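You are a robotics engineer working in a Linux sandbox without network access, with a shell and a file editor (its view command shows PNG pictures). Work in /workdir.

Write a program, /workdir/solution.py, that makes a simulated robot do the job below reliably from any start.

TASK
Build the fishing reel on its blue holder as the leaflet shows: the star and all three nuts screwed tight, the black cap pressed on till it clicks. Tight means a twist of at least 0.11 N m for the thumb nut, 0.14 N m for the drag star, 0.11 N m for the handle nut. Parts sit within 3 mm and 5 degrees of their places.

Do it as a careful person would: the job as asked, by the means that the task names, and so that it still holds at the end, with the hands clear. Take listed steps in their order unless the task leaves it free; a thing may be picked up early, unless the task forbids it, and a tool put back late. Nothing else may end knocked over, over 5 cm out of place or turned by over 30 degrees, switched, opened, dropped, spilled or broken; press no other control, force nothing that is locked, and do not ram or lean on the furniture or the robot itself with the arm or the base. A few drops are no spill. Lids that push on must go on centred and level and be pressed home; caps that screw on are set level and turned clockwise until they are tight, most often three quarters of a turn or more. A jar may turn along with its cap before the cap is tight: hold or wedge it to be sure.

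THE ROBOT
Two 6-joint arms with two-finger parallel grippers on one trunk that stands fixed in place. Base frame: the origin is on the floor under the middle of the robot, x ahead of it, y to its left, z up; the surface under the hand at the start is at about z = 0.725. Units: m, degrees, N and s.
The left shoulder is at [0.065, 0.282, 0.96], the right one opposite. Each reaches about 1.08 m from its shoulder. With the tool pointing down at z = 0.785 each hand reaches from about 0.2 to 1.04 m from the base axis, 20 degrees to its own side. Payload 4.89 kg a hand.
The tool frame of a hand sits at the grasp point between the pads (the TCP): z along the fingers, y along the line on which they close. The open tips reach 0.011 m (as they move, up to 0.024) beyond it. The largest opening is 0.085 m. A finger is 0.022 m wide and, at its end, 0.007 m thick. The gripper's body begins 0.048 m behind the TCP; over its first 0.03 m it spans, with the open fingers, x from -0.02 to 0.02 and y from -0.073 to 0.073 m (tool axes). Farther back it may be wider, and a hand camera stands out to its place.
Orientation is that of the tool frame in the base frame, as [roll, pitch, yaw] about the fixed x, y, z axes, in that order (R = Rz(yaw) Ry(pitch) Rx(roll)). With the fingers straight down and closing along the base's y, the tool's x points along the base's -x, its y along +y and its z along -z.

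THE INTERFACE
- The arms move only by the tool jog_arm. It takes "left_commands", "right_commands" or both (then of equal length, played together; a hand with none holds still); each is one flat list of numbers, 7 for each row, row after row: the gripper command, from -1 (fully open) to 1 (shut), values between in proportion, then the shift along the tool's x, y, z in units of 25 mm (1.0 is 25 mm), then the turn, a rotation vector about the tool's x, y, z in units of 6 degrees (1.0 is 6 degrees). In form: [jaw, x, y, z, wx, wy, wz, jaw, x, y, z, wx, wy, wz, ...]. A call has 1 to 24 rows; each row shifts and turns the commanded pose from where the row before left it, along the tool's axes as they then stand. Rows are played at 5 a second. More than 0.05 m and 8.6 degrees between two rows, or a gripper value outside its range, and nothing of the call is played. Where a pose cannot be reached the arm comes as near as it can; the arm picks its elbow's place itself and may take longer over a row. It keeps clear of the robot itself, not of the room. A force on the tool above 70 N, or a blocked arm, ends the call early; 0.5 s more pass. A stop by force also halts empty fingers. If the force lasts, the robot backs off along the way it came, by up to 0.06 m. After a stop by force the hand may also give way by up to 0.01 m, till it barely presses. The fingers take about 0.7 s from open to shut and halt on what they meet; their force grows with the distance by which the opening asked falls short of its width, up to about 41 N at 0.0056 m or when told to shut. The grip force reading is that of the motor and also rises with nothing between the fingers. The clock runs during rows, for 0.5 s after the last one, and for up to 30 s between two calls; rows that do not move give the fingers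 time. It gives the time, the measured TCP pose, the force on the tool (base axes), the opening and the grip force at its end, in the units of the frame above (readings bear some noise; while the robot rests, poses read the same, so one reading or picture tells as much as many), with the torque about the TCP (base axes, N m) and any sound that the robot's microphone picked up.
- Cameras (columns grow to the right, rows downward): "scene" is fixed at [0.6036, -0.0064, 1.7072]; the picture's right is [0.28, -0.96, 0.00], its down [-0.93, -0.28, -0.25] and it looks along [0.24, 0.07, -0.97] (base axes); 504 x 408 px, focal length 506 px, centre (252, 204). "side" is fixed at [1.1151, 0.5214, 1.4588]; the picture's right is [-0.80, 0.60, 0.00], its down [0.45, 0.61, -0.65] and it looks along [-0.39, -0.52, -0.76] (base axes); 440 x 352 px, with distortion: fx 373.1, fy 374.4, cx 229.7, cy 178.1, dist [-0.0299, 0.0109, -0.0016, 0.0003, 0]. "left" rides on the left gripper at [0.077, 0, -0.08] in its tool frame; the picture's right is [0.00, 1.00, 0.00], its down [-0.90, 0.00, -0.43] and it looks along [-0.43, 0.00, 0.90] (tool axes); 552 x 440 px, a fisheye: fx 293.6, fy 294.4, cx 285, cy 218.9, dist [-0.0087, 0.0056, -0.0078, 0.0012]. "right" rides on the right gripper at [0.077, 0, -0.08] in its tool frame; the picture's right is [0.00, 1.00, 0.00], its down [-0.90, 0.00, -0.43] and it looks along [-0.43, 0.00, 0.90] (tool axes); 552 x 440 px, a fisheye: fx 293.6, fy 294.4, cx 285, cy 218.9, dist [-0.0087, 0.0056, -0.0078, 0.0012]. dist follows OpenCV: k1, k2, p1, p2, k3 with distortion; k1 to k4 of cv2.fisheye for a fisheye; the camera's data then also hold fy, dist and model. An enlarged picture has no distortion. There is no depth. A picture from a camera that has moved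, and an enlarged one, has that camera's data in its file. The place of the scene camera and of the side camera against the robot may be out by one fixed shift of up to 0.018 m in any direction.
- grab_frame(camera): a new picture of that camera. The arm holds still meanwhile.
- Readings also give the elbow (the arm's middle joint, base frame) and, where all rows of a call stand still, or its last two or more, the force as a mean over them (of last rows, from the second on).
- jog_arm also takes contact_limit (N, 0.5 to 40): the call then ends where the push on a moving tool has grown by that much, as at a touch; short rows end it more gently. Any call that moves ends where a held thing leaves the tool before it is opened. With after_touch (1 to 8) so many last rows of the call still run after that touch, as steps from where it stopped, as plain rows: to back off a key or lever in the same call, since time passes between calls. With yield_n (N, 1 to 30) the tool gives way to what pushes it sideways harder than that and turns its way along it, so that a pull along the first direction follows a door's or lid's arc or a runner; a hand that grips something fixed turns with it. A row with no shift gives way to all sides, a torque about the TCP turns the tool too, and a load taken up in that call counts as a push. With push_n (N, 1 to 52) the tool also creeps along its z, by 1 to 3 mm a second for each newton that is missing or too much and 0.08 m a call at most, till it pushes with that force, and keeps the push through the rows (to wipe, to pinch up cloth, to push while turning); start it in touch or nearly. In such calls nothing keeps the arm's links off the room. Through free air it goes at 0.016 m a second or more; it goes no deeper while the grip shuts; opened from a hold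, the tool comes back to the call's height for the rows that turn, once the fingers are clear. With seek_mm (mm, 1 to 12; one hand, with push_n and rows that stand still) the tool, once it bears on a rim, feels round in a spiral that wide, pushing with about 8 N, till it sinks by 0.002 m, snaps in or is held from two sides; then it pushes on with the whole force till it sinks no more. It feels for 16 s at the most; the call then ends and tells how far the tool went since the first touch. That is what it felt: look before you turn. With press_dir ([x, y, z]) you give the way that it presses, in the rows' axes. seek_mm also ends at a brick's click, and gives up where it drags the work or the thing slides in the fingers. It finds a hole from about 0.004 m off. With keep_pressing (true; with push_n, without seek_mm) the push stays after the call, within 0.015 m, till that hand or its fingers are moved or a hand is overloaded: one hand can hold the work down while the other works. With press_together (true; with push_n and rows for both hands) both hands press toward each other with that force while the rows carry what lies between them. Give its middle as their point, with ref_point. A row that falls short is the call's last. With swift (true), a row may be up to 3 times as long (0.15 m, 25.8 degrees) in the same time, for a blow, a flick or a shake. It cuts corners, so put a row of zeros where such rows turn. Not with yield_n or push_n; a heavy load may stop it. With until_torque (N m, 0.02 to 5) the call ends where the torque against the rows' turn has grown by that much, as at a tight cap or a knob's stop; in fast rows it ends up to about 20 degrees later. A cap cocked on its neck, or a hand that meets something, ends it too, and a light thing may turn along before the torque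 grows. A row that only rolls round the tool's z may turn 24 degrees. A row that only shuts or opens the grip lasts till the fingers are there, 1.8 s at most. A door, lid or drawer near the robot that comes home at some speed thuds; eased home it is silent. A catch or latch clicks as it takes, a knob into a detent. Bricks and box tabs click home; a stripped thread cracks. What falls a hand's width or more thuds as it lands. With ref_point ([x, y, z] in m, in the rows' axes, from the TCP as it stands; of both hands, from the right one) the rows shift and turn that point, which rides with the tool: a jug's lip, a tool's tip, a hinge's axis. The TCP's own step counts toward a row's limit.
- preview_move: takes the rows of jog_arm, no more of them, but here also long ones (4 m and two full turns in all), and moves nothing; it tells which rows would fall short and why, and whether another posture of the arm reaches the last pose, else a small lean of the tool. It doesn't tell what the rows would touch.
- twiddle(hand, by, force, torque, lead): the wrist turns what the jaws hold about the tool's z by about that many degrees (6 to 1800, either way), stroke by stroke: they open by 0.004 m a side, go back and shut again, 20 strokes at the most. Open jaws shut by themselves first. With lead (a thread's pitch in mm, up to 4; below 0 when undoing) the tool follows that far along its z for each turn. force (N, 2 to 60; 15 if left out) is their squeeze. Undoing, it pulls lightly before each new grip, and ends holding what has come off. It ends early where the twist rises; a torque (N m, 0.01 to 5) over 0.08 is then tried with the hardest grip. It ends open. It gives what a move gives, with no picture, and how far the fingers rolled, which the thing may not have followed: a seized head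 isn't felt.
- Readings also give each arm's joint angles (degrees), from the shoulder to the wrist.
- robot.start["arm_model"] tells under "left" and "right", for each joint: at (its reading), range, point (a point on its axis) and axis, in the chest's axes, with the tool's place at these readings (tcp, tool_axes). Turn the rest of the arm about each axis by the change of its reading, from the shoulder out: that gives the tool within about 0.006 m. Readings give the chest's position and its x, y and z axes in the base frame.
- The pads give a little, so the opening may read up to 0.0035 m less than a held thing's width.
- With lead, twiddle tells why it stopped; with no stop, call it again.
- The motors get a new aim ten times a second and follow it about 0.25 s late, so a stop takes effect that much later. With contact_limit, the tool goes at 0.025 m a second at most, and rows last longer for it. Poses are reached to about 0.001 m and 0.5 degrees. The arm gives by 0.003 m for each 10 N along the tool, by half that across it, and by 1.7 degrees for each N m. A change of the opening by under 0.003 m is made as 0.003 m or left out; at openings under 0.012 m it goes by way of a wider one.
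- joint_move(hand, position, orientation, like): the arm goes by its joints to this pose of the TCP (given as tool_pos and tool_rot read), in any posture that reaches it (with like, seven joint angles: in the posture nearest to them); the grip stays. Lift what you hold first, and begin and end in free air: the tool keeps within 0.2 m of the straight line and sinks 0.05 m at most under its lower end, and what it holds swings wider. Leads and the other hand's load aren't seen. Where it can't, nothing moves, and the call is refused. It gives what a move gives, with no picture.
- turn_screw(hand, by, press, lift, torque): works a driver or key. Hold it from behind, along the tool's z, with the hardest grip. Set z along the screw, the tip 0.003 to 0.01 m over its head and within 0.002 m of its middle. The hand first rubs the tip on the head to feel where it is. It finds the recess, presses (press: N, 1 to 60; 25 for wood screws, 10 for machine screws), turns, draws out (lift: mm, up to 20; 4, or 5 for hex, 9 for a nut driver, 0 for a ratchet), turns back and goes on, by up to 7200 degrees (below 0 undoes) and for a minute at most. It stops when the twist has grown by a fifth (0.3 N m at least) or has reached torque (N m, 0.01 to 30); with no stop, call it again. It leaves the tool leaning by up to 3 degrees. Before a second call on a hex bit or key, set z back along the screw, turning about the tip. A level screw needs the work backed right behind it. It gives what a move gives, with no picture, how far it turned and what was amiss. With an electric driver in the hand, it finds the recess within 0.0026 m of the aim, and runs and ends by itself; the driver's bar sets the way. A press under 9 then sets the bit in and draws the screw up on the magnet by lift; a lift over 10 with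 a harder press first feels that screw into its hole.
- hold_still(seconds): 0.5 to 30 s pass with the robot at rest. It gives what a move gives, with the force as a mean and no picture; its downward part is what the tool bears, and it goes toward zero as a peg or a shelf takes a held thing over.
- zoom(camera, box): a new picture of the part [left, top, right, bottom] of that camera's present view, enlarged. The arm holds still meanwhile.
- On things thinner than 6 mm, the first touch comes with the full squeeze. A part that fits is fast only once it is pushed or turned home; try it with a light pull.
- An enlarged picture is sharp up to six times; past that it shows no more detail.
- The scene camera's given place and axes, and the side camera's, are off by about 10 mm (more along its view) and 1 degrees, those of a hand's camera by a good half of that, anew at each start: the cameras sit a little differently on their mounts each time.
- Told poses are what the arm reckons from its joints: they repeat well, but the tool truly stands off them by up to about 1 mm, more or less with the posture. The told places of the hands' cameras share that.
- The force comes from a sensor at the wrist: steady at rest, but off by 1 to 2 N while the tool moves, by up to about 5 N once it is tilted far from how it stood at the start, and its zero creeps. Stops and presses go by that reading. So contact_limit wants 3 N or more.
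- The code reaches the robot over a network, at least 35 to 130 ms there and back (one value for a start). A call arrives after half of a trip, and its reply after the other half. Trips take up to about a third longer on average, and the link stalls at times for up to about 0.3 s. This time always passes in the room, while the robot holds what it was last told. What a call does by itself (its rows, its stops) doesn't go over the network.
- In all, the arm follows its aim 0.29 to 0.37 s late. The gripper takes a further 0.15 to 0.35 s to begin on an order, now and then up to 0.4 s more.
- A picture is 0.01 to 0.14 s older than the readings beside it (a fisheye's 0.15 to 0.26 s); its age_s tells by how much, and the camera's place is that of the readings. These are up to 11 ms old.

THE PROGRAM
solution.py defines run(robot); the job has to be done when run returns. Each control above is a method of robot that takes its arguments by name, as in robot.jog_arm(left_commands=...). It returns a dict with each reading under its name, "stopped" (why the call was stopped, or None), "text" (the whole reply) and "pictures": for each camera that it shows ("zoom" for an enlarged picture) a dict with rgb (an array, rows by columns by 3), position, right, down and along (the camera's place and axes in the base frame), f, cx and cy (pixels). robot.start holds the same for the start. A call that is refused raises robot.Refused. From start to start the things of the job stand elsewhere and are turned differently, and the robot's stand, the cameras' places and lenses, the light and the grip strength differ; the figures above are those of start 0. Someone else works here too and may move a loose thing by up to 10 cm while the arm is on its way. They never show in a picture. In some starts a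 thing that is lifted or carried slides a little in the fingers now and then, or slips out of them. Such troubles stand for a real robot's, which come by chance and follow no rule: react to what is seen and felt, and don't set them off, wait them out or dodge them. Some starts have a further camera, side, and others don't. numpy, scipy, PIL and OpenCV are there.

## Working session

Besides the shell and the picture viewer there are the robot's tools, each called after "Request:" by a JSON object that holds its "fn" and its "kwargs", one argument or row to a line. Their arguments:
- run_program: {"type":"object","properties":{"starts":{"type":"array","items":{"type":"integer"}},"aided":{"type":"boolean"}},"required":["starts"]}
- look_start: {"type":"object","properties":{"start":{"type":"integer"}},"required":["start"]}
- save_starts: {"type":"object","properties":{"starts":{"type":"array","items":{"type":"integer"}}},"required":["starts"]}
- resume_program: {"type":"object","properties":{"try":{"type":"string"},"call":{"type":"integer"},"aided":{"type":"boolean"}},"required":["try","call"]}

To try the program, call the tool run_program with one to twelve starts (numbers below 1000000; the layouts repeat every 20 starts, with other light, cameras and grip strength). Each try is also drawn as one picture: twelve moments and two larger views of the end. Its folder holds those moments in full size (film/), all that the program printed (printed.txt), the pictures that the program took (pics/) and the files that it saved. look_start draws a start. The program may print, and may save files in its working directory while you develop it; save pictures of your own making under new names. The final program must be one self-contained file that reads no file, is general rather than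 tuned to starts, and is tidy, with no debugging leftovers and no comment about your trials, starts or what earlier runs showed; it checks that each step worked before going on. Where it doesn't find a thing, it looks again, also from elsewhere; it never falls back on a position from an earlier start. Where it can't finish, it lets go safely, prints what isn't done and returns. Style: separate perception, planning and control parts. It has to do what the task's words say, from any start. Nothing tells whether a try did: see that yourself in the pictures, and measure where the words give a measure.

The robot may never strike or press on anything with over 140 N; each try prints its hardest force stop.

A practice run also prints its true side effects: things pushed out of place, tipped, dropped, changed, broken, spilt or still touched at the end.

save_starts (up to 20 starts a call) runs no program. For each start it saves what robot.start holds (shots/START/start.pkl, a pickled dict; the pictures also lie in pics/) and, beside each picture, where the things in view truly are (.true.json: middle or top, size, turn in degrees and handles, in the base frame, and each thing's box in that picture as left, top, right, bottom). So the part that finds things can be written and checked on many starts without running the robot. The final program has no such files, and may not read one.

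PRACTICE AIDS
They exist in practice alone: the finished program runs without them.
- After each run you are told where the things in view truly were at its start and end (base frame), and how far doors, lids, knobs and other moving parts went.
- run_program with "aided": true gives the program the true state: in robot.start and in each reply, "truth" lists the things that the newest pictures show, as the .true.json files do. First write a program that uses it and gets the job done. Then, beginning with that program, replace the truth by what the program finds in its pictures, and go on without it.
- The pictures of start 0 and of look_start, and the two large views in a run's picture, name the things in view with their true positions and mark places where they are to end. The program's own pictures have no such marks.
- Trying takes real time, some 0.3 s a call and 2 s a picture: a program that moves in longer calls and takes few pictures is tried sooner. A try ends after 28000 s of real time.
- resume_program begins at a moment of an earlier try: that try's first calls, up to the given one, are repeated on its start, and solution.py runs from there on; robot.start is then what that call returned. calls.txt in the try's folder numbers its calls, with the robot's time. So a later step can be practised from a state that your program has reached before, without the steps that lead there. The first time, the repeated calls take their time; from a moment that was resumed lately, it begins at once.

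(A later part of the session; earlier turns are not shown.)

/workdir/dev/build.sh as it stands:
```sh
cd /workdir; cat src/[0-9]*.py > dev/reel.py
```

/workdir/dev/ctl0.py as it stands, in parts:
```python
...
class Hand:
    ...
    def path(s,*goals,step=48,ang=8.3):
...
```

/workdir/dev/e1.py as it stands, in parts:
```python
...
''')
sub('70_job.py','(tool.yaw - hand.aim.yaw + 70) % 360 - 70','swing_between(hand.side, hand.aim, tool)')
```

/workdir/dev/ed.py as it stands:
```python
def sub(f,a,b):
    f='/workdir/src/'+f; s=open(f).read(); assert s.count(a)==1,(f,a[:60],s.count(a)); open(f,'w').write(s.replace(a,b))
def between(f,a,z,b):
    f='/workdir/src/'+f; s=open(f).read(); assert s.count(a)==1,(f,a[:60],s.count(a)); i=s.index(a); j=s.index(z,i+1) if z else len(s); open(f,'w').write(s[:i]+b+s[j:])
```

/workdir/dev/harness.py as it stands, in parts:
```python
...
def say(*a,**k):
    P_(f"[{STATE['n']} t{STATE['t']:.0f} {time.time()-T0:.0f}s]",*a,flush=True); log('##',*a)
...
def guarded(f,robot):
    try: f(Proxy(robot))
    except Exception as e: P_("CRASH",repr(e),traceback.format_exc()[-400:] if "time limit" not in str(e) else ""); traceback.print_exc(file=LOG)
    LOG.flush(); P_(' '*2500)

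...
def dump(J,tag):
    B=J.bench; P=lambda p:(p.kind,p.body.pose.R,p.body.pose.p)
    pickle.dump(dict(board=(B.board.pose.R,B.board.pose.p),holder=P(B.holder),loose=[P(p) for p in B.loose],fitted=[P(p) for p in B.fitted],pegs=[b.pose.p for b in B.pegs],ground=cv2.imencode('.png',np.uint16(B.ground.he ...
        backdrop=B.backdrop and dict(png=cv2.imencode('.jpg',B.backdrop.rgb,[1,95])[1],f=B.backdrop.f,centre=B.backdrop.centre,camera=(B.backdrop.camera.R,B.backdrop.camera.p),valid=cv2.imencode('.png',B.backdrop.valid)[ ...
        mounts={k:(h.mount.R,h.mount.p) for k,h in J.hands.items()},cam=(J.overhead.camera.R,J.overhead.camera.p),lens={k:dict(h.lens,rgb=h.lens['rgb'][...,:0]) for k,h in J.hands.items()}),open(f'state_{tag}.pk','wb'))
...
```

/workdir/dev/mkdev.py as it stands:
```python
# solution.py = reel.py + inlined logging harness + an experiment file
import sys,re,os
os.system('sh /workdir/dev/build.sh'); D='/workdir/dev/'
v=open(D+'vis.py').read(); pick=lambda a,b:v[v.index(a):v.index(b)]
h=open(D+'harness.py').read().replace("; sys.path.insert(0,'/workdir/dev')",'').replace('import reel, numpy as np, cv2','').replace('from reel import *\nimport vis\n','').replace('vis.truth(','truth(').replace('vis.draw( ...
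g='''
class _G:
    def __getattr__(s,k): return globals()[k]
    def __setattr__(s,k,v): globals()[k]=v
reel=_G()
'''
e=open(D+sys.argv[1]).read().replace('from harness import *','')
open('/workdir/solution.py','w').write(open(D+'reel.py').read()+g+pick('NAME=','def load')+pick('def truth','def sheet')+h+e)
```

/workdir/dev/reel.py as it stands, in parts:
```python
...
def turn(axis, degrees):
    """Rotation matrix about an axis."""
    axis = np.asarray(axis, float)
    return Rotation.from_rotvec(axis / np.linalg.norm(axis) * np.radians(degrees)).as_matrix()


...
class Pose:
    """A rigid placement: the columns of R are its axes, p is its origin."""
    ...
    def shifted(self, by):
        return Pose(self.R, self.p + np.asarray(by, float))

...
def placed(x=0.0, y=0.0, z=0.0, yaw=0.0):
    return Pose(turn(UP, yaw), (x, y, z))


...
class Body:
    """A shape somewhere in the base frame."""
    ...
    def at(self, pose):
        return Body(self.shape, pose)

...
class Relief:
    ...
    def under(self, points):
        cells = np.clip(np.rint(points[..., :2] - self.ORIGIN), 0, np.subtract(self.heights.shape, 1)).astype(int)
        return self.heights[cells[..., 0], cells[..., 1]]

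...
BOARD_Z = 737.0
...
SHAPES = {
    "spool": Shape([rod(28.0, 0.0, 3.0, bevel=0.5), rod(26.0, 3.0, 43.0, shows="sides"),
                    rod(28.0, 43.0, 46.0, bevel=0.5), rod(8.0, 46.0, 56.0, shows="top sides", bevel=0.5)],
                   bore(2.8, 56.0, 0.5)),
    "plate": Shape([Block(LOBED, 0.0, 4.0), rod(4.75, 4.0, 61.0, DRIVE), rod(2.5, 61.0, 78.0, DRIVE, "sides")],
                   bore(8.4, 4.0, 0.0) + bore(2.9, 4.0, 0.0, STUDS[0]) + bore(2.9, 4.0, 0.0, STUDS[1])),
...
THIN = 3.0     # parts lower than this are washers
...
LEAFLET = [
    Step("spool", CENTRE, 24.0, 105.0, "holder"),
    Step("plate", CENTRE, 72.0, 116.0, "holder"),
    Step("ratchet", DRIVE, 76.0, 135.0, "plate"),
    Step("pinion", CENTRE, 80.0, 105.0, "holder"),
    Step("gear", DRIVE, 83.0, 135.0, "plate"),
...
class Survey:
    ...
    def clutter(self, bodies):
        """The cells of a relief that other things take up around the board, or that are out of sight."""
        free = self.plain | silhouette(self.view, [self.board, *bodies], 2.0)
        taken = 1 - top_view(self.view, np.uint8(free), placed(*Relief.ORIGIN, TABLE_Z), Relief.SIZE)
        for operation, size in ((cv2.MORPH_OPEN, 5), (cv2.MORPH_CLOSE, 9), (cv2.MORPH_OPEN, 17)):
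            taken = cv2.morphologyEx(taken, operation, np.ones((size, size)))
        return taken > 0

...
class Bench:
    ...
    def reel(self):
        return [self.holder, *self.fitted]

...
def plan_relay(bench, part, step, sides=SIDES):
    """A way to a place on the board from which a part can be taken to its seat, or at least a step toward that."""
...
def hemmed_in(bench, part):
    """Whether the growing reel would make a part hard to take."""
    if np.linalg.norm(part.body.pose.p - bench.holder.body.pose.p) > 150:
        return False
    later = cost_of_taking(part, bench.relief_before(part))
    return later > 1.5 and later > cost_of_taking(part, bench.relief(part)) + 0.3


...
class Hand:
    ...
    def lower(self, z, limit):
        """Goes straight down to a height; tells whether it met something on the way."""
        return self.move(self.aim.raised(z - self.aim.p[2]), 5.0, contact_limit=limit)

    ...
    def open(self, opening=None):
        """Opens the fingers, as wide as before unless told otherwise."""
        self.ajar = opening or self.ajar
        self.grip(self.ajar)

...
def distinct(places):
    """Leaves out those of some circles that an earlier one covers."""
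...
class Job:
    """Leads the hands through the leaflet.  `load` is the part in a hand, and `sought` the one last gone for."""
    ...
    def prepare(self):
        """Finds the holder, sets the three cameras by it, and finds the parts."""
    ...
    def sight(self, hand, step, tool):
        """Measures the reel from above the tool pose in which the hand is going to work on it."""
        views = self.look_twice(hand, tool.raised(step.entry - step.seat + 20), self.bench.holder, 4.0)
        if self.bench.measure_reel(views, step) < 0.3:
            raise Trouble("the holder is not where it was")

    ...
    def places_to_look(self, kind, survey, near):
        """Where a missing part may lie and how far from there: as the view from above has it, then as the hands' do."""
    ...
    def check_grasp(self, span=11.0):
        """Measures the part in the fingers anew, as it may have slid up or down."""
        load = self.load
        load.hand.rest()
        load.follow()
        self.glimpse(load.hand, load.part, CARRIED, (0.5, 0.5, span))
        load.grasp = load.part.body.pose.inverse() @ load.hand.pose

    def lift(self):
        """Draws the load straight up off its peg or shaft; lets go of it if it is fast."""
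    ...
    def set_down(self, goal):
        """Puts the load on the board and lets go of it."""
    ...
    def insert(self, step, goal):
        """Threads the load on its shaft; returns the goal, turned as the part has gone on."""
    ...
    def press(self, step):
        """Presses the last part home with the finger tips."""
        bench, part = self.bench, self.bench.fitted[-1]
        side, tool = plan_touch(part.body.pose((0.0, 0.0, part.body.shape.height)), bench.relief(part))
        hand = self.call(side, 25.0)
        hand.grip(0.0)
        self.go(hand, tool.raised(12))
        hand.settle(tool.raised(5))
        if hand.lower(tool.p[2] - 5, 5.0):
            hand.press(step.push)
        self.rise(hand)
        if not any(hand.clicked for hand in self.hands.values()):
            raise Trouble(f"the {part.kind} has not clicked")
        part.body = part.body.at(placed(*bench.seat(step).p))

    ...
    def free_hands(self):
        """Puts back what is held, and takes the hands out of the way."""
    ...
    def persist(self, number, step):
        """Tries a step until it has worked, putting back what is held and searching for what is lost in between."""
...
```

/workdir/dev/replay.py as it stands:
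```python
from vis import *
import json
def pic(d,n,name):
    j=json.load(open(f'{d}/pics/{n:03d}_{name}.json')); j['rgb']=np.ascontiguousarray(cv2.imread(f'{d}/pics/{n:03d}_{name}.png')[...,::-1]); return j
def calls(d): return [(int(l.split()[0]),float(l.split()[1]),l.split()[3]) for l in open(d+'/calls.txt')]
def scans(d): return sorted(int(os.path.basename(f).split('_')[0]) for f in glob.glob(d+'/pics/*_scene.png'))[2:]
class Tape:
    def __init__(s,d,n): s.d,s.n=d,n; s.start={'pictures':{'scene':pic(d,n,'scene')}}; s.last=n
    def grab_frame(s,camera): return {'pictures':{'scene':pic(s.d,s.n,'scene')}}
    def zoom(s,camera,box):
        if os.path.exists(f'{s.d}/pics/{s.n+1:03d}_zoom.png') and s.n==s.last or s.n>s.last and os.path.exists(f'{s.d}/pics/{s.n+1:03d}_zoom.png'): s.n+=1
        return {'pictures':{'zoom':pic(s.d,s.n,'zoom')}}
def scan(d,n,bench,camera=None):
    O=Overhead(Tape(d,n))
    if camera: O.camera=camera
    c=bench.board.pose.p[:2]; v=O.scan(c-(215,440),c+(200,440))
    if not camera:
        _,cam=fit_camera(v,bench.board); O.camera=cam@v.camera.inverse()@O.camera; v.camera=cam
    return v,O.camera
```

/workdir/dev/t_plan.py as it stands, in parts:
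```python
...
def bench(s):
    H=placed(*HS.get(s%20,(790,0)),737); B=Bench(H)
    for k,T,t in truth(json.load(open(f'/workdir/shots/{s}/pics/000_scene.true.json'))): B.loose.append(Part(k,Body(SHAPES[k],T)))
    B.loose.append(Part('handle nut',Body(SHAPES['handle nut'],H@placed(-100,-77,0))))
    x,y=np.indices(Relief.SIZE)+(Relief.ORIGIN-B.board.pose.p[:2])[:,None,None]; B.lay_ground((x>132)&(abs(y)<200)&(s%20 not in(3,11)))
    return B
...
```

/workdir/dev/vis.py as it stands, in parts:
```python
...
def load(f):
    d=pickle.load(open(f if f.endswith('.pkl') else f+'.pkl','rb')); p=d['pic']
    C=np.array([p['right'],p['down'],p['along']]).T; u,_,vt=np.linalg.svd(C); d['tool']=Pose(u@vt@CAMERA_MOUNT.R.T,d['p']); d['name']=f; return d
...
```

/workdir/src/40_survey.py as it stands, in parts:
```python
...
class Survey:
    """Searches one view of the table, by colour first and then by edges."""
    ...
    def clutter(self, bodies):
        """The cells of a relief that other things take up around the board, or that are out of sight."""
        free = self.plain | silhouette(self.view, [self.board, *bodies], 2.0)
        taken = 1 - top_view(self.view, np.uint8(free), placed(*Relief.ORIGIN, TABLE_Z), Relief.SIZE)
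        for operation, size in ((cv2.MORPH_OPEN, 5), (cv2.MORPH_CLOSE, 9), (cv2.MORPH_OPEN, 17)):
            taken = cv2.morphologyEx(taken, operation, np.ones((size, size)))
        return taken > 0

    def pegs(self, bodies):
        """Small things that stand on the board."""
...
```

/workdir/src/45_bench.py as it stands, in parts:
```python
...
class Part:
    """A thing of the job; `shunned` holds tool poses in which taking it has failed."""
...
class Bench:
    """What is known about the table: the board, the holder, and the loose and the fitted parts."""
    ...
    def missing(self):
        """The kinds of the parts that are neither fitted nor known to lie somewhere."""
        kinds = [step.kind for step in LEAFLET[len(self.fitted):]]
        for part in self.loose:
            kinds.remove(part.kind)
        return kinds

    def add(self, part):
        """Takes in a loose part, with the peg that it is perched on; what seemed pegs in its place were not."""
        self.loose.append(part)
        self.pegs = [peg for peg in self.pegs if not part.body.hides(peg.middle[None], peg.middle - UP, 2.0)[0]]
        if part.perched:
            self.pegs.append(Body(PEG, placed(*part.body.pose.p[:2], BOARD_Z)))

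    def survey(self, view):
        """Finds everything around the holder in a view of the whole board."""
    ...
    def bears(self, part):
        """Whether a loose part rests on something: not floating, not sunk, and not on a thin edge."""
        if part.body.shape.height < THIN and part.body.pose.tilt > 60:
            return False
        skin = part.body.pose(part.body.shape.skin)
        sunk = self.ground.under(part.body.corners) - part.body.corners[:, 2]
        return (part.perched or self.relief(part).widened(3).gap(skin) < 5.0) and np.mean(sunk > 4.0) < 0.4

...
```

View /workdir/tmp/m.png

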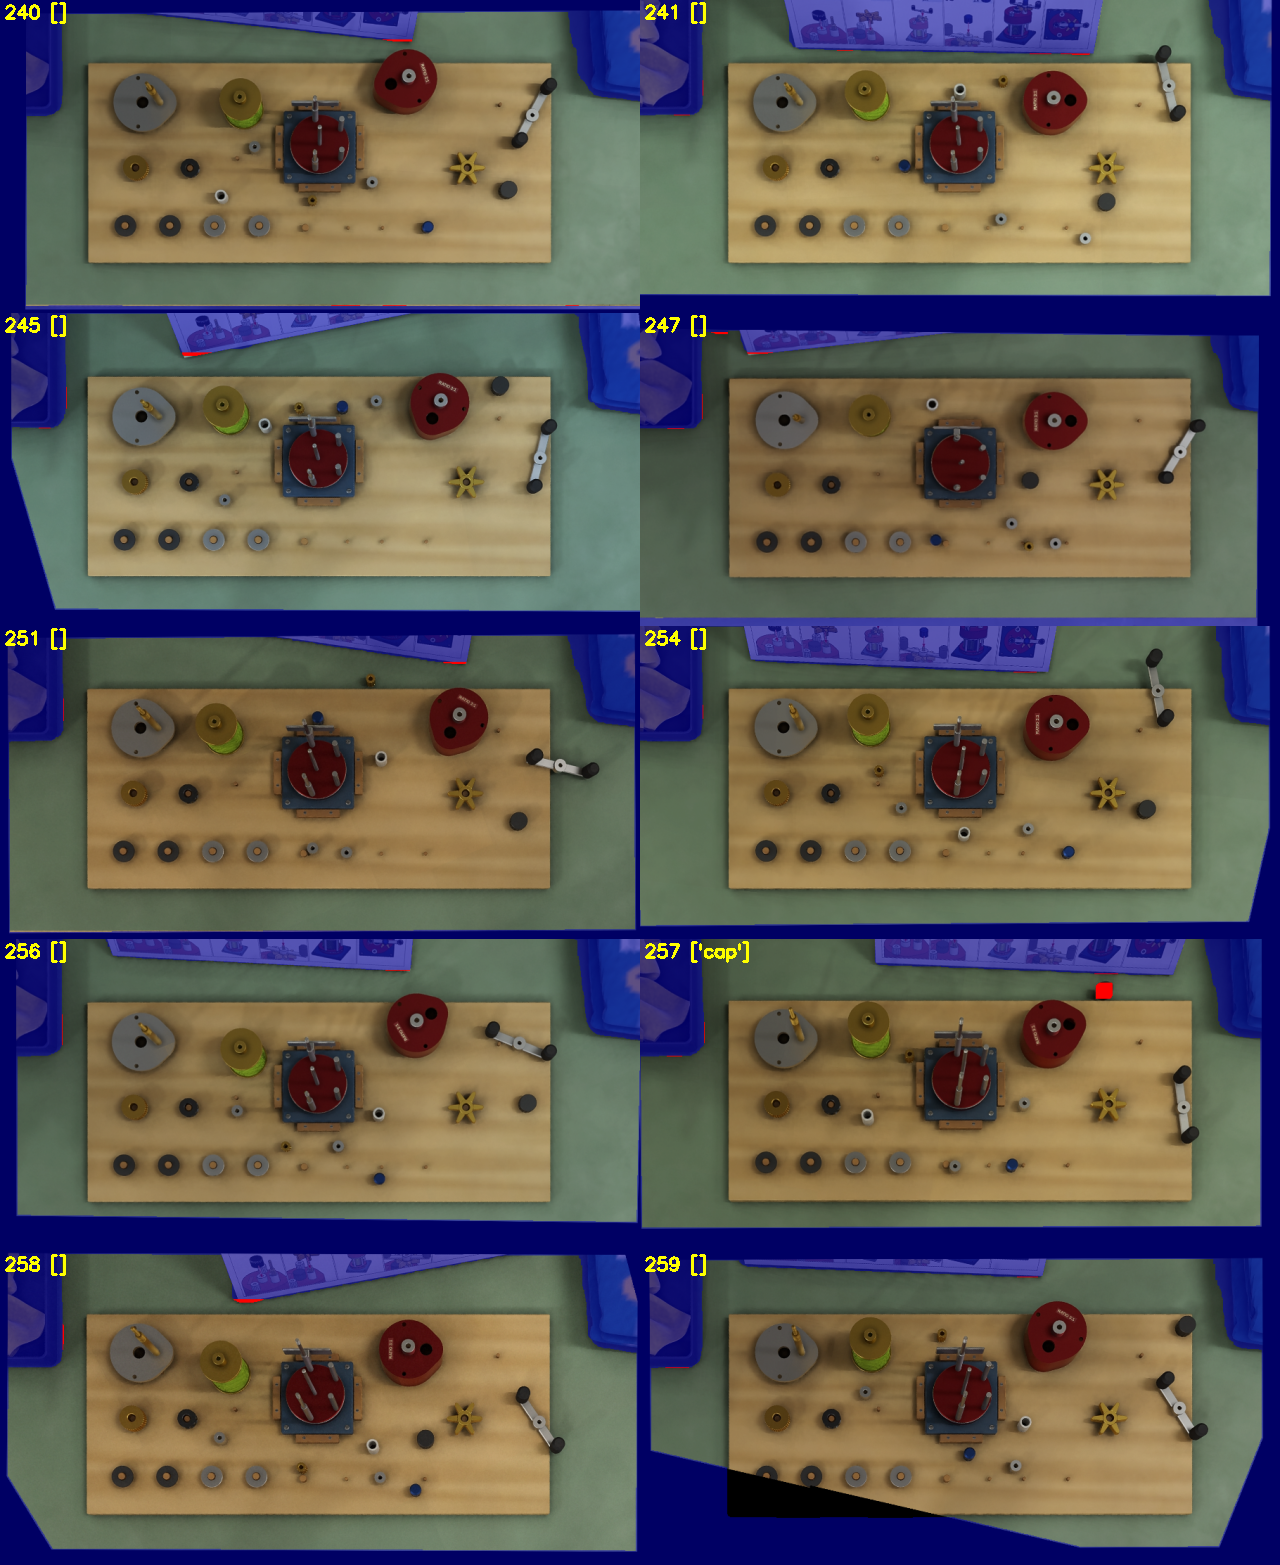

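View /workdir/tmp/m2.png

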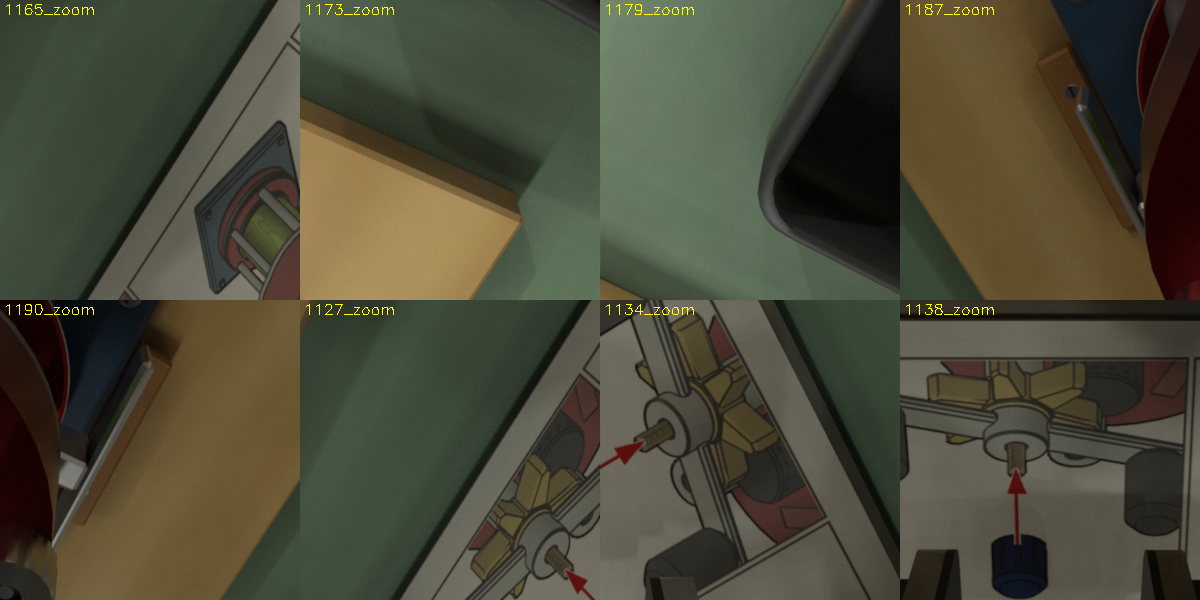

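```bash
cd /workdir/dev; python3 - <<'EOF'
from ed import *
sub('40_survey.py','''        """The cells of a relief that other things take up around the board, or that are out of sight."""
''','''        """The cells of a relief that things larger than a small part take up, or that are out of sight."""
''')
sub('40_survey.py','''        return taken > 0

    def pegs''','''        large = cv2.dilate(cv2.erode(taken, np.ones((45, 45))), np.ones((65, 65)))
        return taken * large > 0

    def pegs''')
sub('45_bench.py','''        """Whether a loose part rests on something: not floating, not sunk, and not on a thin edge."""
        if part.body.shape.height < THIN and part.body.pose.tilt > 60:
            return False
''','''        """Whether a loose part rests on something: not floating or sunk, not on a thin edge, not on the leaflet."""
        on_edge = part.body.shape.height < THIN and part.body.pose.tilt > 60
        if on_edge or self.ground.under(part.body.middle) > BOARD_Z + 12:
            return False
''')
EOF
sh build.sh; cat > /tmp/r257b.py <<'EOF'
import sys; sys.path.insert(0,'/workdir/dev')
from replay import *
d='/workdir/runs/030_start257'; S=scans(d)
B=Bench(placed(840,-100,737)); v,cam=scan(d,S[0],B); B.survey(v); print('missing',B.missing())
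print('ground',B.ground.heights[955-200:1015-200:3,-302+750].round())
sv=Survey(scan(d,S[1],B,cam)[0],B.board)
J=Job.__new__(Job); J.bench=B
print([(f.round().tolist(),round(s)) for f,s in islice(distinct(J.places_to_look('cap',sv,B.board.pose.p)),3)])
p=Part('cap',Body(SHAPES['cap'],placed(0,0,0,-4)@Pose(turn((0,1,0),90)))); p.body=p.body.at(p.body.pose.shifted(np.array([973,-302,737])-p.body.middle)); print('bears',B.bears(p)); B.add(p)
st=[s for s in LEAFLET if s.kind=='cap'][0]; c=plan_relay(B,p,st); print(c and (c.side,c.site.width,c.goal.p.round(),round(c.goal.tilt),round(180-(p.body.pose@c.grasp).tilt)), 'hemmed',hemmed_in(B,p))
EOF
python3 /tmp/r257b.py; cd ../runs; echo; grep -a -m2 "missing" 02[23589]_start*/printed.txt | grep -av "missing \[\]" | grep -av "forget" | cut -c1-150 | head; sed -n 1,60p ../dev/harness.py | cut -c1-200
```

```text
missing ['cap']
ground [737. 737. 725. 725. 725. 725. 725. 725. 725. 725. 725. 725. 725. 725. 725. 725. 725. 742. 746. 751.]
[([972.0, -300.0, 725.0], 11), ([894.0, 271.0, 725.0], 11), ([914.0, -100.0, 737.0], 25)]
bears True
('right', 24.0, array([ 773., -240.,  749.]), 90, 6) hemmed False

022_start81/printed.txt:[81 t105 184s] searched; missing ['sleeve']
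022_start90/printed.txt:[77 t102 174s] searched; missing ['thumb nut']
028_start216/printed.txt:[131 t252 392s] searched; missing ['steel washer']
# logging proxy and hooks for practice runs
import sys,time,pickle,os,traceback; sys.path.insert(0,'/workdir/dev')
import reel, numpy as np, cv2
from reel import *
import vis
np.set_printoptions(suppress=True,precision=2,linewidth=200)
LOG=open('log.txt','w'); T0=time.time(); STATE=dict(t=0,n=0)
import builtins; P_=builtins.print
def log(*a): P_(*a,file=LOG,flush=True)
class Proxy:
    def __init__(s,robot): s.r=robot; s.start=robot.start; s.Refused=robot.Refused; s.truth=None
    def __getattr__(s,name):
        def call(**k):
            if time.time()-T0>STATE.get('limit',9000): raise RuntimeError('time limit')
            t=time.time(); r=getattr(s.r,name)(**k); STATE['n']+=1; STATE['t']=r.get('time',STATE['t'])
            if r.get('truth'): STATE['truth']=s.truth=r['truth']
            if name=='zoom' and k['camera']!='scene' and not r.get('truth'): STATE['truth']=None
            if name in('zoom','grab_frame'): log(f"{STATE['n']:4d} {name} {k.get('camera')}"); return r
            side=k.get('hand') or ('left' if 'left_commands' in k else 'right'); rows=k.get(side+'_commands',[])
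            opt={a:(np.round(b,3).tolist() if not isinstance(b,str) else b) for a,b in k.items() if not a.endswith('commands') and a not in('ref_point','press_dir')}
            extra=[l[:150] for l in r['text'].split('\n') if l and not l.startswith(('left','right','time','chest'))]
            g=lambda n:np.array(r[f'{side}_{n}'])
            log(f"{STATE['n']:4d} t{r['time']:.0f} +{time.time()-t:.0f}s {side[0]} {name[:3]}{len(rows)//7} p{(g('tool_pos')*1e3).round(1).tolist()} r{g('tool_rot').tolist()} F{g('wrist_force').tolist
            return r
        return call
_look=reel.Hand.look
def look(s,*a,**k):
    v=_look(s,*a,**k); v.n=STATE['n']; v.side=s.side; v.tool=v.camera@s.mount.inverse(); v.width=s.opening; save(v); return v
reel.Hand.look=look
def save(v):
    os.makedirs('v',exist_ok=True)
    pickle.dump(dict(png=cv2.imencode('.png',v.rgb)[1],f=v.f,centre=v.centre,camera=(v.camera.R,v.camera.p),tool=(v.tool.R,v.tool.p) if hasattr(v,'tool') else None,width=getattr(v,'width',None),side=g
KIND={id(s):k for k,s in SHAPES.items()}; KIND[id(HOLDER)]='holder'
def against(kind,b):
    T=[(T,t) for k,T,t in vis.truth(STATE.get('truth')) if k==kind]
    if not T: return ''
    T,t=min(T,key=lambda a:np.linalg.norm(a[0].p-b.pose.p)); return f" ERR {b.pose.p-T.p} {wrap(b.pose.yaw-T.yaw,PERIODS.get(kind,360)):.1f}"
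_track=reel.track
def track(views,body,others,*a,**k):
    t=time.process_time(); s,b=_track(views,body,others,*a,**k); kind=KIND.get(id(body.shape),'?')
    log(f'     track {kind} views{[v.n for v in views]} s={s:.2f} at {b.pose.p} yaw {b.pose.yaw:.1f} tilt {b.pose.tilt:.1f} moved {b.pose.p-body.pose.p} {angle_between(b.pose,body.pose):.1f} cpu {time
    os.makedirs('o',exist_ok=True)
    for v in views[-2:]: cv2.imwrite(f'o/{v.n:04d}_{kind.replace(" ","_")}.jpg',vis.draw(v,[b],others,text=''))
    with open('fits.pk','ab') as f: pickle.dump((kind,[v.n for v in views],s,b.pose.R,b.pose.p,[(KIND.get(id(o.shape)),o.pose.R,o.pose.p) for o in others]),f)
    return s,b
reel.track=track
def say(*a,**k):
    P_(f"[{STATE['n']} t{STATE['t']:.0f} {time.time()-T0:.0f}s]",*a,flush=True); log('##',*a)
reel.print=say
def guarded(f,robot):
    try: f(Proxy(robot))
    except Exception as e: P_("CRASH",repr(e),traceback.format_exc()[-400:] if "time limit" not in str(e) else ""); traceback.print_exc(file=LOG)
    LOG.flush(); P_(' '*2500)

def wrapm(cls,name,fmt,loud=False):
    f=getattr(cls,name)
    def g(*a,**k):
        r=f(*a,**k)
        try: (say if loud else log)('##' if not loud else '',name,fmt(r,*a,**k))
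        except Exception as e: log('## fmt error',name,repr(e))
```

```bash
cd /workdir/runs; python3 - <<'EOF'
import glob,json,os,numpy as np
d='030_start256'; C=[l.split() for l in open(d+'/calls.txt')]
# long stretches of jogs without a picture late in the run (the presses)
run=[]
for c in C:
    if c[3]=='jog_arm': run.append(c)
    else:
        if len(run)>=20: print(run[0][0],run[0][1],len(run),' '.join(f"{float(b[1])-float(a[1]):.1f}" for a,b in zip(run,run[1:])))
        run=[]
EOF
grep -a -i "snap\|click" 025_start*/printed.txt 023_start*/printed.txt | cut -c1-190 | head -16
```

```text
1002 1487.4 28 1.5 1.6 1.8 1.0 1.2 1.2 1.1 1.4 1.0 1.4 1.2 1.0 4.4 1.1 1.4 4.6 1.0 1.2 1.2 1.1 1.6 1.2 1.2 1.1 1.0 2.0 3.0
```

```bash
cd /workdir/dev; python3 - <<'EOF'
from ed import *
sub('70_job.py','''        if hand.lower(tool.p[2] - 5, 5.0):''','''        if hand.lower(tool.p[2] - 8, 5.0):''')
EOF
sh build.sh; cat > exp13.py <<'EOF'
from harness import *
# the cap that lies behind the board: found, set upright and taken
class Done(Exception): pass
def main(robot):
    STATE['limit']=1200; J=Job(robot); J.prepare(); say('MISSING',J.bench.missing())
    def insert(J,step,goal):
        J.lift(); J.check_grasp(); J.set_down(J.load.origin); raise Done
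    Job.insert=insert; reel.hemmed_in=lambda *a:False
    try: J.persist(0,[s for s in LEAFLET if s.kind=='cap'][0])
    except Done: say('RESULT ok')
    except Trouble as e: say('RESULT FAIL',e); dump(J,f"{STATE['n']:04d}_fail")
    J.free_hands()
def run(robot): guarded(main,robot)
EOF
python3 mkdev.py exp13.py
```

```text
(no output)
```

Request:
{"fn": "run_program", "kwargs": {
  "starts": [257,277,297,317,337],
  "aided": true
}}

```text
start 257: the program ran to its end; ended at 899 s after 422 calls; force stops 0; side effects: none; picture: runs/031_start257/film.png
truly, at the start (base frame, m): braid spool middle [0.905, 0.025, 0.765], turned -90.0 degrees; drive plate middle [0.9, 0.141, 0.786], turned -90.0 degrees; pinion middle [0.878, -0.029, 0.744], turned 80.0 degrees; ratchet wheel middle [0.81, 0.08, 0.745], turned -90.0 degrees; main gear middle [0.81, 0.155, 0.747], turned -90.0 degrees; carbon washer middle [0.73, 0.17, 0.746], turned -90.0 degrees; steel washer middle [0.73, 0.046, 0.746], turned -90.0 degrees; carbon washer middle [0.73, 0.108, 0.746], turned -90.0 degrees; steel washer middle [0.73, -0.016, 0.746], turned -90.0 degrees; spacer sleeve middle [0.792, 0.029, 0.747], turned 33.0 degrees; side cover middle [0.905, -0.226, 0.757], turned -73.0 degrees; crank handle middle [0.807, -0.41, 0.751], turned -173.0 degrees; thumb nut middle [0.724, -0.092, 0.743], turned 95.0 degrees; thumb nut middle [0.811, -0.188, 0.743], turned 85.0 degrees; spool cap middle [0.973, -0.302, 0.737], turned -94.0 degrees; drag star middle [0.81, -0.305, 0.746], turned -90.0 degrees
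truly, at the end (base frame, m): braid spool middle [0.905, 0.025, 0.765], turned -90.0 degrees; drive plate middle [0.9, 0.142, 0.786], turned -90.0 degrees; pinion middle [0.878, -0.029, 0.744], turned 80.0 degrees; ratchet wheel middle [0.81, 0.08, 0.745], turned -90.0 degrees; main gear middle [0.81, 0.155, 0.747], turned -90.0 degrees; carbon washer middle [0.73, 0.17, 0.746], turned -90.0 degrees; steel washer middle [0.73, 0.046, 0.746], turned -90.0 degrees; carbon washer middle [0.73, 0.108, 0.746], turned -90.0 degrees; steel washer middle [0.73, -0.016, 0.746], turned -90.0 degrees; spacer sleeve middle [0.792, 0.029, 0.747], turned 33.0 degrees; side cover middle [0.905, -0.226, 0.757], turned -73.0 degrees; crank handle middle [0.807, -0.41, 0.751], turned -173.0 degrees; thumb nut middle [0.724, -0.092, 0.743], turned 95.0 degrees; thumb nut middle [0.811, -0.188, 0.743], turned 85.0 degrees; spool cap middle [0.734, -0.305, 0.744], turned -105.0 degrees; drag star middle [0.81, -0.305, 0.746], turned -90.0 degrees

start 277: the program ran to its end; ended at 298 s after 208 calls; force stops 0; side effects: none; picture: runs/031_start277/film.png
truly, at the start (base frame, m): braid spool middle [0.905, 0.025, 0.765], turned -90.0 degrees; drive plate middle [0.9, 0.141, 0.786], turned -90.0 degrees; pinion middle [0.878, -0.029, 0.744], turned 80.0 degrees; ratchet wheel middle [0.81, 0.08, 0.745], turned -90.0 degrees; main gear middle [0.81, 0.155, 0.747], turned -90.0 degrees; carbon washer middle [0.73, 0.17, 0.746], turned -90.0 degrees; steel washer middle [0.73, 0.046, 0.746], turned -90.0 degrees; carbon washer middle [0.73, 0.108, 0.746], turned -90.0 degrees; steel washer middle [0.73, -0.016, 0.746], turned -90.0 degrees; spacer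 sleeve middle [0.792, 0.029, 0.747], turned 33.0 degrees; side cover middle [0.905, -0.226, 0.757], turned -73.0 degrees; crank handle middle [0.807, -0.41, 0.751], turned -173.0 degrees; thumb nut middle [0.724, -0.092, 0.743], turned 95.0 degrees; thumb nut middle [0.811, -0.188, 0.743], turned 85.0 degrees; spool cap middle [0.973, -0.302, 0.737], turned -94.0 degrees; drag star middle [0.81, -0.305, 0.746], turned -90.0 degrees
truly, at the end (base frame, m): braid spool middle [0.905, 0.025, 0.765], turned -90.0 degrees; drive plate middle [0.9, 0.141, 0.786], turned -90.0 degrees; pinion middle [0.878, -0.029, 0.744], turned 80.0 degrees; ratchet wheel middle [0.81, 0.08, 0.745], turned -90.0 degrees; main gear middle [0.81, 0.155, 0.747], turned -90.0 degrees; carbon washer middle [0.73, 0.17, 0.746], turned -90.0 degrees; steel washer middle [0.73, 0.046, 0.746], turned -90.0 degrees; carbon washer middle [0.73, 0.108, 0.746], turned -90.0 degrees; steel washer middle [0.73, -0.016, 0.746], turned -90.0 degrees; spacer sleeve middle [0.792, 0.029, 0.747], turned 33.0 degrees; side cover middle [0.905, -0.226, 0.757], turned -73.0 degrees; crank handle middle [0.807, -0.41, 0.751], turned -173.0 degrees; thumb nut middle [0.724, -0.092, 0.743], turned 95.0 degrees; thumb nut middle [0.811, -0.188, 0.743], turned 85.0 degrees; spool cap middle [0.78, -0.234, 0.744], turned -96.0 degrees; drag star middle [0.81, -0.305, 0.746], turned -90.0 degrees

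start 297: the program ran to its end; ended at 303 s after 197 calls; force stops 0; side effects: none; picture: runs/031_start297/film.png
truly, at the start (base frame, m): braid spool middle [0.905, 0.025, 0.765], turned -90.0 degrees; drive plate middle [0.9, 0.141, 0.786], turned -90.0 degrees; pinion middle [0.878, -0.029, 0.744], turned 80.0 degrees; ratchet wheel middle [0.81, 0.08, 0.745], turned -90.0 degrees; main gear middle [0.81, 0.155, 0.747], turned -90.0 degrees; carbon washer middle [0.73, 0.17, 0.746], turned -90.0 degrees; steel washer middle [0.73, 0.046, 0.746], turned -90.0 degrees; carbon washer middle [0.73, 0.108, 0.746], turned -90.0 degrees; steel washer middle [0.73, -0.016, 0.746], turned -90.0 degrees; spacer sleeve middle [0.792, 0.029, 0.747], turned 33.0 degrees; side cover middle [0.905, -0.226, 0.757], turned -73.0 degrees; crank handle middle [0.807, -0.41, 0.751], turned -173.0 degrees; thumb nut middle [0.724, -0.092, 0.743], turned 95.0 degrees; thumb nut middle [0.811, -0.188, 0.743], turned 85.0 degrees; spool cap middle [0.973, -0.302, 0.737], turned -94.0 degrees; drag star middle [0.81, -0.305, 0.746], turned -90.0 degrees
truly, at the end (base frame, m): braid spool middle [0.905, 0.025, 0.765], turned -90.0 degrees; drive plate middle [0.9, 0.141, 0.786], turned -90.0 degrees; pinion middle [0.878, -0.029, 0.744], turned 80.0 degrees; ratchet wheel middle [0.81, 0.08, 0.745], turned -90.0 degrees; main gear middle [0.81, 0.155, 0.747], turned -90.0 degrees; carbon washer middle [0.73, 0.17, 0.746], turned -90.0 degrees; steel washer middle [0.73, 0.046, 0.746], turned -90.0 degrees; carbon washer middle [0.73, 0.108, 0.746], turned -90.0 degrees; steel washer middle [0.73, -0.016, 0.746], turned -90.0 degrees; spacer sleeve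 middle [0.792, 0.029, 0.747], turned 33.0 degrees; side cover middle [0.905, -0.226, 0.757], turned -73.0 degrees; crank handle middle [0.807, -0.41, 0.751], turned -173.0 degrees; thumb nut middle [0.724, -0.092, 0.743], turned 95.0 degrees; thumb nut middle [0.811, -0.188, 0.743], turned 85.0 degrees; spool cap middle [0.728, -0.298, 0.744], turned -80.0 degrees; drag star middle [0.81, -0.305, 0.746], turned -90.0 degrees

start 317: the program ran to its end; ended at 269 s after 169 calls; force stops 0; side effects: none; picture: runs/031_start317/film.png
truly, at the start (base frame, m): braid spool middle [0.905, 0.025, 0.765], turned -90.0 degrees; drive plate middle [0.9, 0.141, 0.786], turned -90.0 degrees; pinion middle [0.878, -0.029, 0.744], turned 80.0 degrees; ratchet wheel middle [0.81, 0.08, 0.745], turned -90.0 degrees; main gear middle [0.81, 0.155, 0.747], turned -90.0 degrees; carbon washer middle [0.73, 0.17, 0.746], turned -90.0 degrees; steel washer middle [0.73, 0.046, 0.746], turned -90.0 degrees; carbon washer middle [0.73, 0.108, 0.746], turned -90.0 degrees; steel washer middle [0.73, -0.016, 0.746], turned -90.0 degrees; spacer sleeve middle [0.792, 0.029, 0.747], turned 33.0 degrees; side cover middle [0.905, -0.226, 0.757], turned -73.0 degrees; crank handle middle [0.807, -0.41, 0.751], turned -173.0 degrees; thumb nut middle [0.724, -0.092, 0.743], turned 95.0 degrees; thumb nut middle [0.811, -0.188, 0.743], turned 85.0 degrees; spool cap middle [0.973, -0.302, 0.737], turned -94.0 degrees; drag star middle [0.81, -0.305, 0.746], turned -90.0 degrees
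truly, at the end (base frame, m): braid spool middle [0.905, 0.025, 0.765], turned -90.0 degrees; drive plate middle [0.9, 0.142, 0.786], turned -90.0 degrees; pinion middle [0.878, -0.029, 0.744], turned 80.0 degrees; ratchet wheel middle [0.81, 0.08, 0.745], turned -90.0 degrees; main gear middle [0.81, 0.155, 0.747], turned -90.0 degrees; carbon washer middle [0.73, 0.17, 0.746], turned -90.0 degrees; steel washer middle [0.73, 0.046, 0.746], turned -90.0 degrees; carbon washer middle [0.73, 0.108, 0.746], turned -90.0 degrees; steel washer middle [0.73, -0.016, 0.746], turned -90.0 degrees; spacer sleeve middle [0.792, 0.029, 0.747], turned 33.0 degrees; side cover middle [0.905, -0.226, 0.757], turned -73.0 degrees; crank handle middle [0.807, -0.41, 0.751], turned -173.0 degrees; thumb nut middle [0.724, -0.092, 0.743], turned 95.0 degrees; thumb nut middle [0.811, -0.188, 0.743], turned 85.0 degrees; spool cap middle [0.778, -0.241, 0.744], turned -75.0 degrees; drag star middle [0.81, -0.305, 0.746], turned -90.0 degrees

start 337: the program ran to its end; ended at 266 s after 174 calls; force stops 0; side effects: none; picture: runs/031_start337/film.png
truly, at the start (base frame, m): braid spool middle [0.905, 0.025, 0.765], turned -90.0 degrees; drive plate middle [0.9, 0.142, 0.786], turned -90.0 degrees; pinion middle [0.878, -0.029, 0.744], turned 80.0 degrees; ratchet wheel middle [0.81, 0.08, 0.745], turned -90.0 degrees; main gear middle [0.81, 0.155, 0.747], turned -90.0 degrees; carbon washer middle [0.73, 0.17, 0.746], turned -90.0 degrees; steel washer middle [0.73, 0.046, 0.746], turned -90.0 degrees; carbon washer middle [0.73, 0.108, 0.746], turned -90.0 degrees; steel washer middle [0.73, -0.016, 0.746], turned -90.0 degrees; spacer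 sleeve middle [0.792, 0.029, 0.747], turned 33.0 degrees; side cover middle [0.905, -0.226, 0.757], turned -73.0 degrees; crank handle middle [0.807, -0.41, 0.751], turned -173.0 degrees; thumb nut middle [0.724, -0.092, 0.743], turned 95.0 degrees; thumb nut middle [0.811, -0.188, 0.743], turned 85.0 degrees; spool cap middle [0.973, -0.301, 0.737], turned -94.0 degrees; drag star middle [0.81, -0.305, 0.746], turned -90.0 degrees
truly, at the end (base frame, m): braid spool middle [0.905, 0.025, 0.765], turned -90.0 degrees; drive plate middle [0.9, 0.142, 0.786], turned -90.0 degrees; pinion middle [0.878, -0.029, 0.744], turned 80.0 degrees; ratchet wheel middle [0.81, 0.08, 0.745], turned -90.0 degrees; main gear middle [0.81, 0.155, 0.747], turned -90.0 degrees; carbon washer middle [0.73, 0.17, 0.746], turned -90.0 degrees; steel washer middle [0.73, 0.046, 0.746], turned -90.0 degrees; carbon washer middle [0.73, 0.108, 0.746], turned -90.0 degrees; steel washer middle [0.73, -0.016, 0.746], turned -90.0 degrees; spacer sleeve middle [0.792, 0.029, 0.747], turned 33.0 degrees; side cover middle [0.905, -0.226, 0.757], turned -73.0 degrees; crank handle middle [0.807, -0.41, 0.751], turned -173.0 degrees; thumb nut middle [0.724, -0.092, 0.743], turned 95.0 degrees; thumb nut middle [0.811, -0.188, 0.743], turned 85.0 degrees; spool cap middle [0.777, -0.24, 0.744], turned -88.0 degrees; drag star middle [0.81, -0.305, 0.746], turned -90.0 degrees
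```

```bash
cd /workdir/runs; cp ../dev/solution_030.py ../solution.py; grep -a "anyhow\|Step \|set_down\|RESULT\|MISSING" 031_start257/printed.txt | cut -c1-135 | sed 's/ views\[[0-9, ]*\]//; s/ cpu.*//'; for s in 277 297 317 337; do echo == $s; grep -a "anyhow\|Step \|RESULT\|MISSING" 031_start$s/printed.txt | sed 's/ views\[[0-9, ]*\]//; s/ cpu.*//; s/foot.*at/at/' | cut -c1-100; done
```

```text
[70 t94 139s] anyhow cap s=0.41 foot [ 973. -300.  725.] at [ 973. -302.  735.] tilt 90
[77 t119 172s] anyhow cap s=0.33 foot [939. 229. 725.] at [940. 234. 743.] tilt 114
[85 t144 206s] anyhow cap s=0.57 foot [ 913. -100.  737.] at [889. -87. 756.] tilt 79
[85 t144 206s] MISSING []
[85 t144 206s] Step 1, cap: the cap cannot be taken as it lies
[105 t175 245s] anyhow cap s=0.47 foot [ 973. -300.  725.] at [ 973. -302.  736.] tilt 90
[112 t198 272s] anyhow cap s=0.19 foot [937. 229. 725.] at [947. 231. 726.] tilt 87
[120 t221 305s] anyhow cap s=0.79 foot [ 913. -100.  737.] at [889. -87. 758.] tilt 101
[120 t221 305s] Step 1, cap: the cap cannot be taken as it lies
[140 t251 349s] anyhow cap s=0.48 foot [ 959. -287.  737.] at [ 973. -302.  736.] tilt 91
[146 t270 376s] anyhow cap s=0.47 foot [ 973. -300.  725.] at [ 973. -302.  736.] tilt 90
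[154 t296 409s] anyhow cap s=0.31 foot [939. 229. 725.] at [938. 230. 752.] tilt 89
[162 t322 444s] anyhow cap s=0.77 foot [ 913. -100.  737.] at [889. -86. 756.] tilt 78
[162 t322 444s] Step 1, cap: the cap cannot be taken as it lies
[182 t352 483s] anyhow cap s=0.49 foot [ 973. -300.  725.] at [ 973. -302.  736.] tilt 90
[190 t377 512s] anyhow cap s=0.28 foot [939. 229. 725.] at [936. 234. 740.] tilt 114
[198 t401 544s] anyhow cap s=0.78 foot [ 913. -100.  737.] at [889. -89. 758.] tilt 78
[198 t401 544s] Step 1, cap: the cap cannot be taken as it lies
[219 t432 584s] anyhow cap s=0.51 foot [ 973. -300.  725.] at [ 973. -302.  736.] tilt 90
[226 t457 615s] anyhow cap s=0.28 foot [937. 229. 725.] at [935. 234. 741.] tilt 114
[234 t483 649s] anyhow cap s=0.69 foot [ 913. -100.  737.] at [889. -89. 759.] tilt 79
[239 t503 676s] anyhow cap s=0.25 foot [ 899. -221.  779.] at [ 903. -226.  792.] tilt 90
[246 t523 703s] anyhow cap s=0.24 foot [ 906. -242.  768.] at [ 896. -229.  787.] tilt 28
[251 t542 737s] anyhow cap s=0.38 foot [ 839. -100.  762.] at [ 806. -132.  768.] tilt 97
[273 t604 798s] anyhow cap s=0.25 foot [613.  69. 725.] at [625.  49. 730.] tilt 111
[283 t631 832s] anyhow cap s=0.44 foot [ 612. -122.  725.] at [ 614. -111.  748.] tilt 88
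[301 t672 868s] Step 1, cap: no cap is in sight
[319 t687 897s] anyhow cap s=0.54 foot [ 959. -287.  737.] at [ 973. -302.  736.] tilt 89
[333 t716 925s] set_down cap right lean 35>30 tilt 89>24 at [ 783. -241.  742.]
[349 t737 969s] anyhow cap s=0.59 foot [ 780. -240.  737.] at [ 785. -242.  743.] tilt 180
[363 t779 1018s] set_down cap right lean 54>36 tilt 180>90 at [ 747. -306.  749.]
[379 t802 1069s] anyhow cap s=0.59 foot [ 741. -305.  737.] at [ 741. -305.  748.] tilt 90
[393 t834 1102s] set_down cap right lean 42>36 tilt 90>12 at [ 734. -305.  739.]
[409 t856 1157s] anyhow cap s=0.56 foot [ 735. -305.  737.] at [ 733. -305.  744.] tilt 180
== 277
[66 t76 118s] MISSING []
[79 t107 146s] Step 1, cap: the cap is not where it was
[111 t129 189s] anyhow cap s=0.60 at [ 973. -302.  736.] tilt 90
[142 t188 270s] anyhow cap s=0.72 at [ 779. -241.  748.] tilt 90
[172 t241 356s] anyhow cap s=0.74 at [ 779. -234.  743.] tilt 0
[204 t292 416s] RESULT ok
== 297
[70 t96 131s] anyhow cap s=0.55 at [ 974. -302.  736.] tilt 90
[70 t96 131s] MISSING []
[100 t155 216s] anyhow cap s=0.70 at [ 780. -241.  749.] tilt 90
[130 t206 290s] anyhow cap s=0.68 at [ 778. -240.  744.] tilt 0
[140 t229 313s] Step 1, cap: the cap is not where it was
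[161 t246 347s] anyhow cap s=0.69 at [ 729. -298.  743.] tilt 0
[193 t297 408s] RESULT ok
== 317
[72 t98 149s] anyhow cap s=0.60 at [ 973. -301.  736.] tilt 90
[72 t98 149s] MISSING []
[102 t159 230s] anyhow cap s=0.71 at [ 780. -242.  748.] tilt 90
[133 t211 319s] anyhow cap s=0.71 at [ 777. -241.  743.] tilt 0
[165 t262 383s] RESULT ok
== 337
[76 t98 132s] anyhow cap s=0.56 at [ 974. -301.  735.] tilt 90
[76 t98 132s] MISSING []
[107 t157 209s] anyhow cap s=0.72 at [ 780. -239.  749.] tilt 90
[138 t209 297s] anyhow cap s=0.70 at [ 777. -240.  743.] tilt 0
[170 t259 354s] RESULT ok
```

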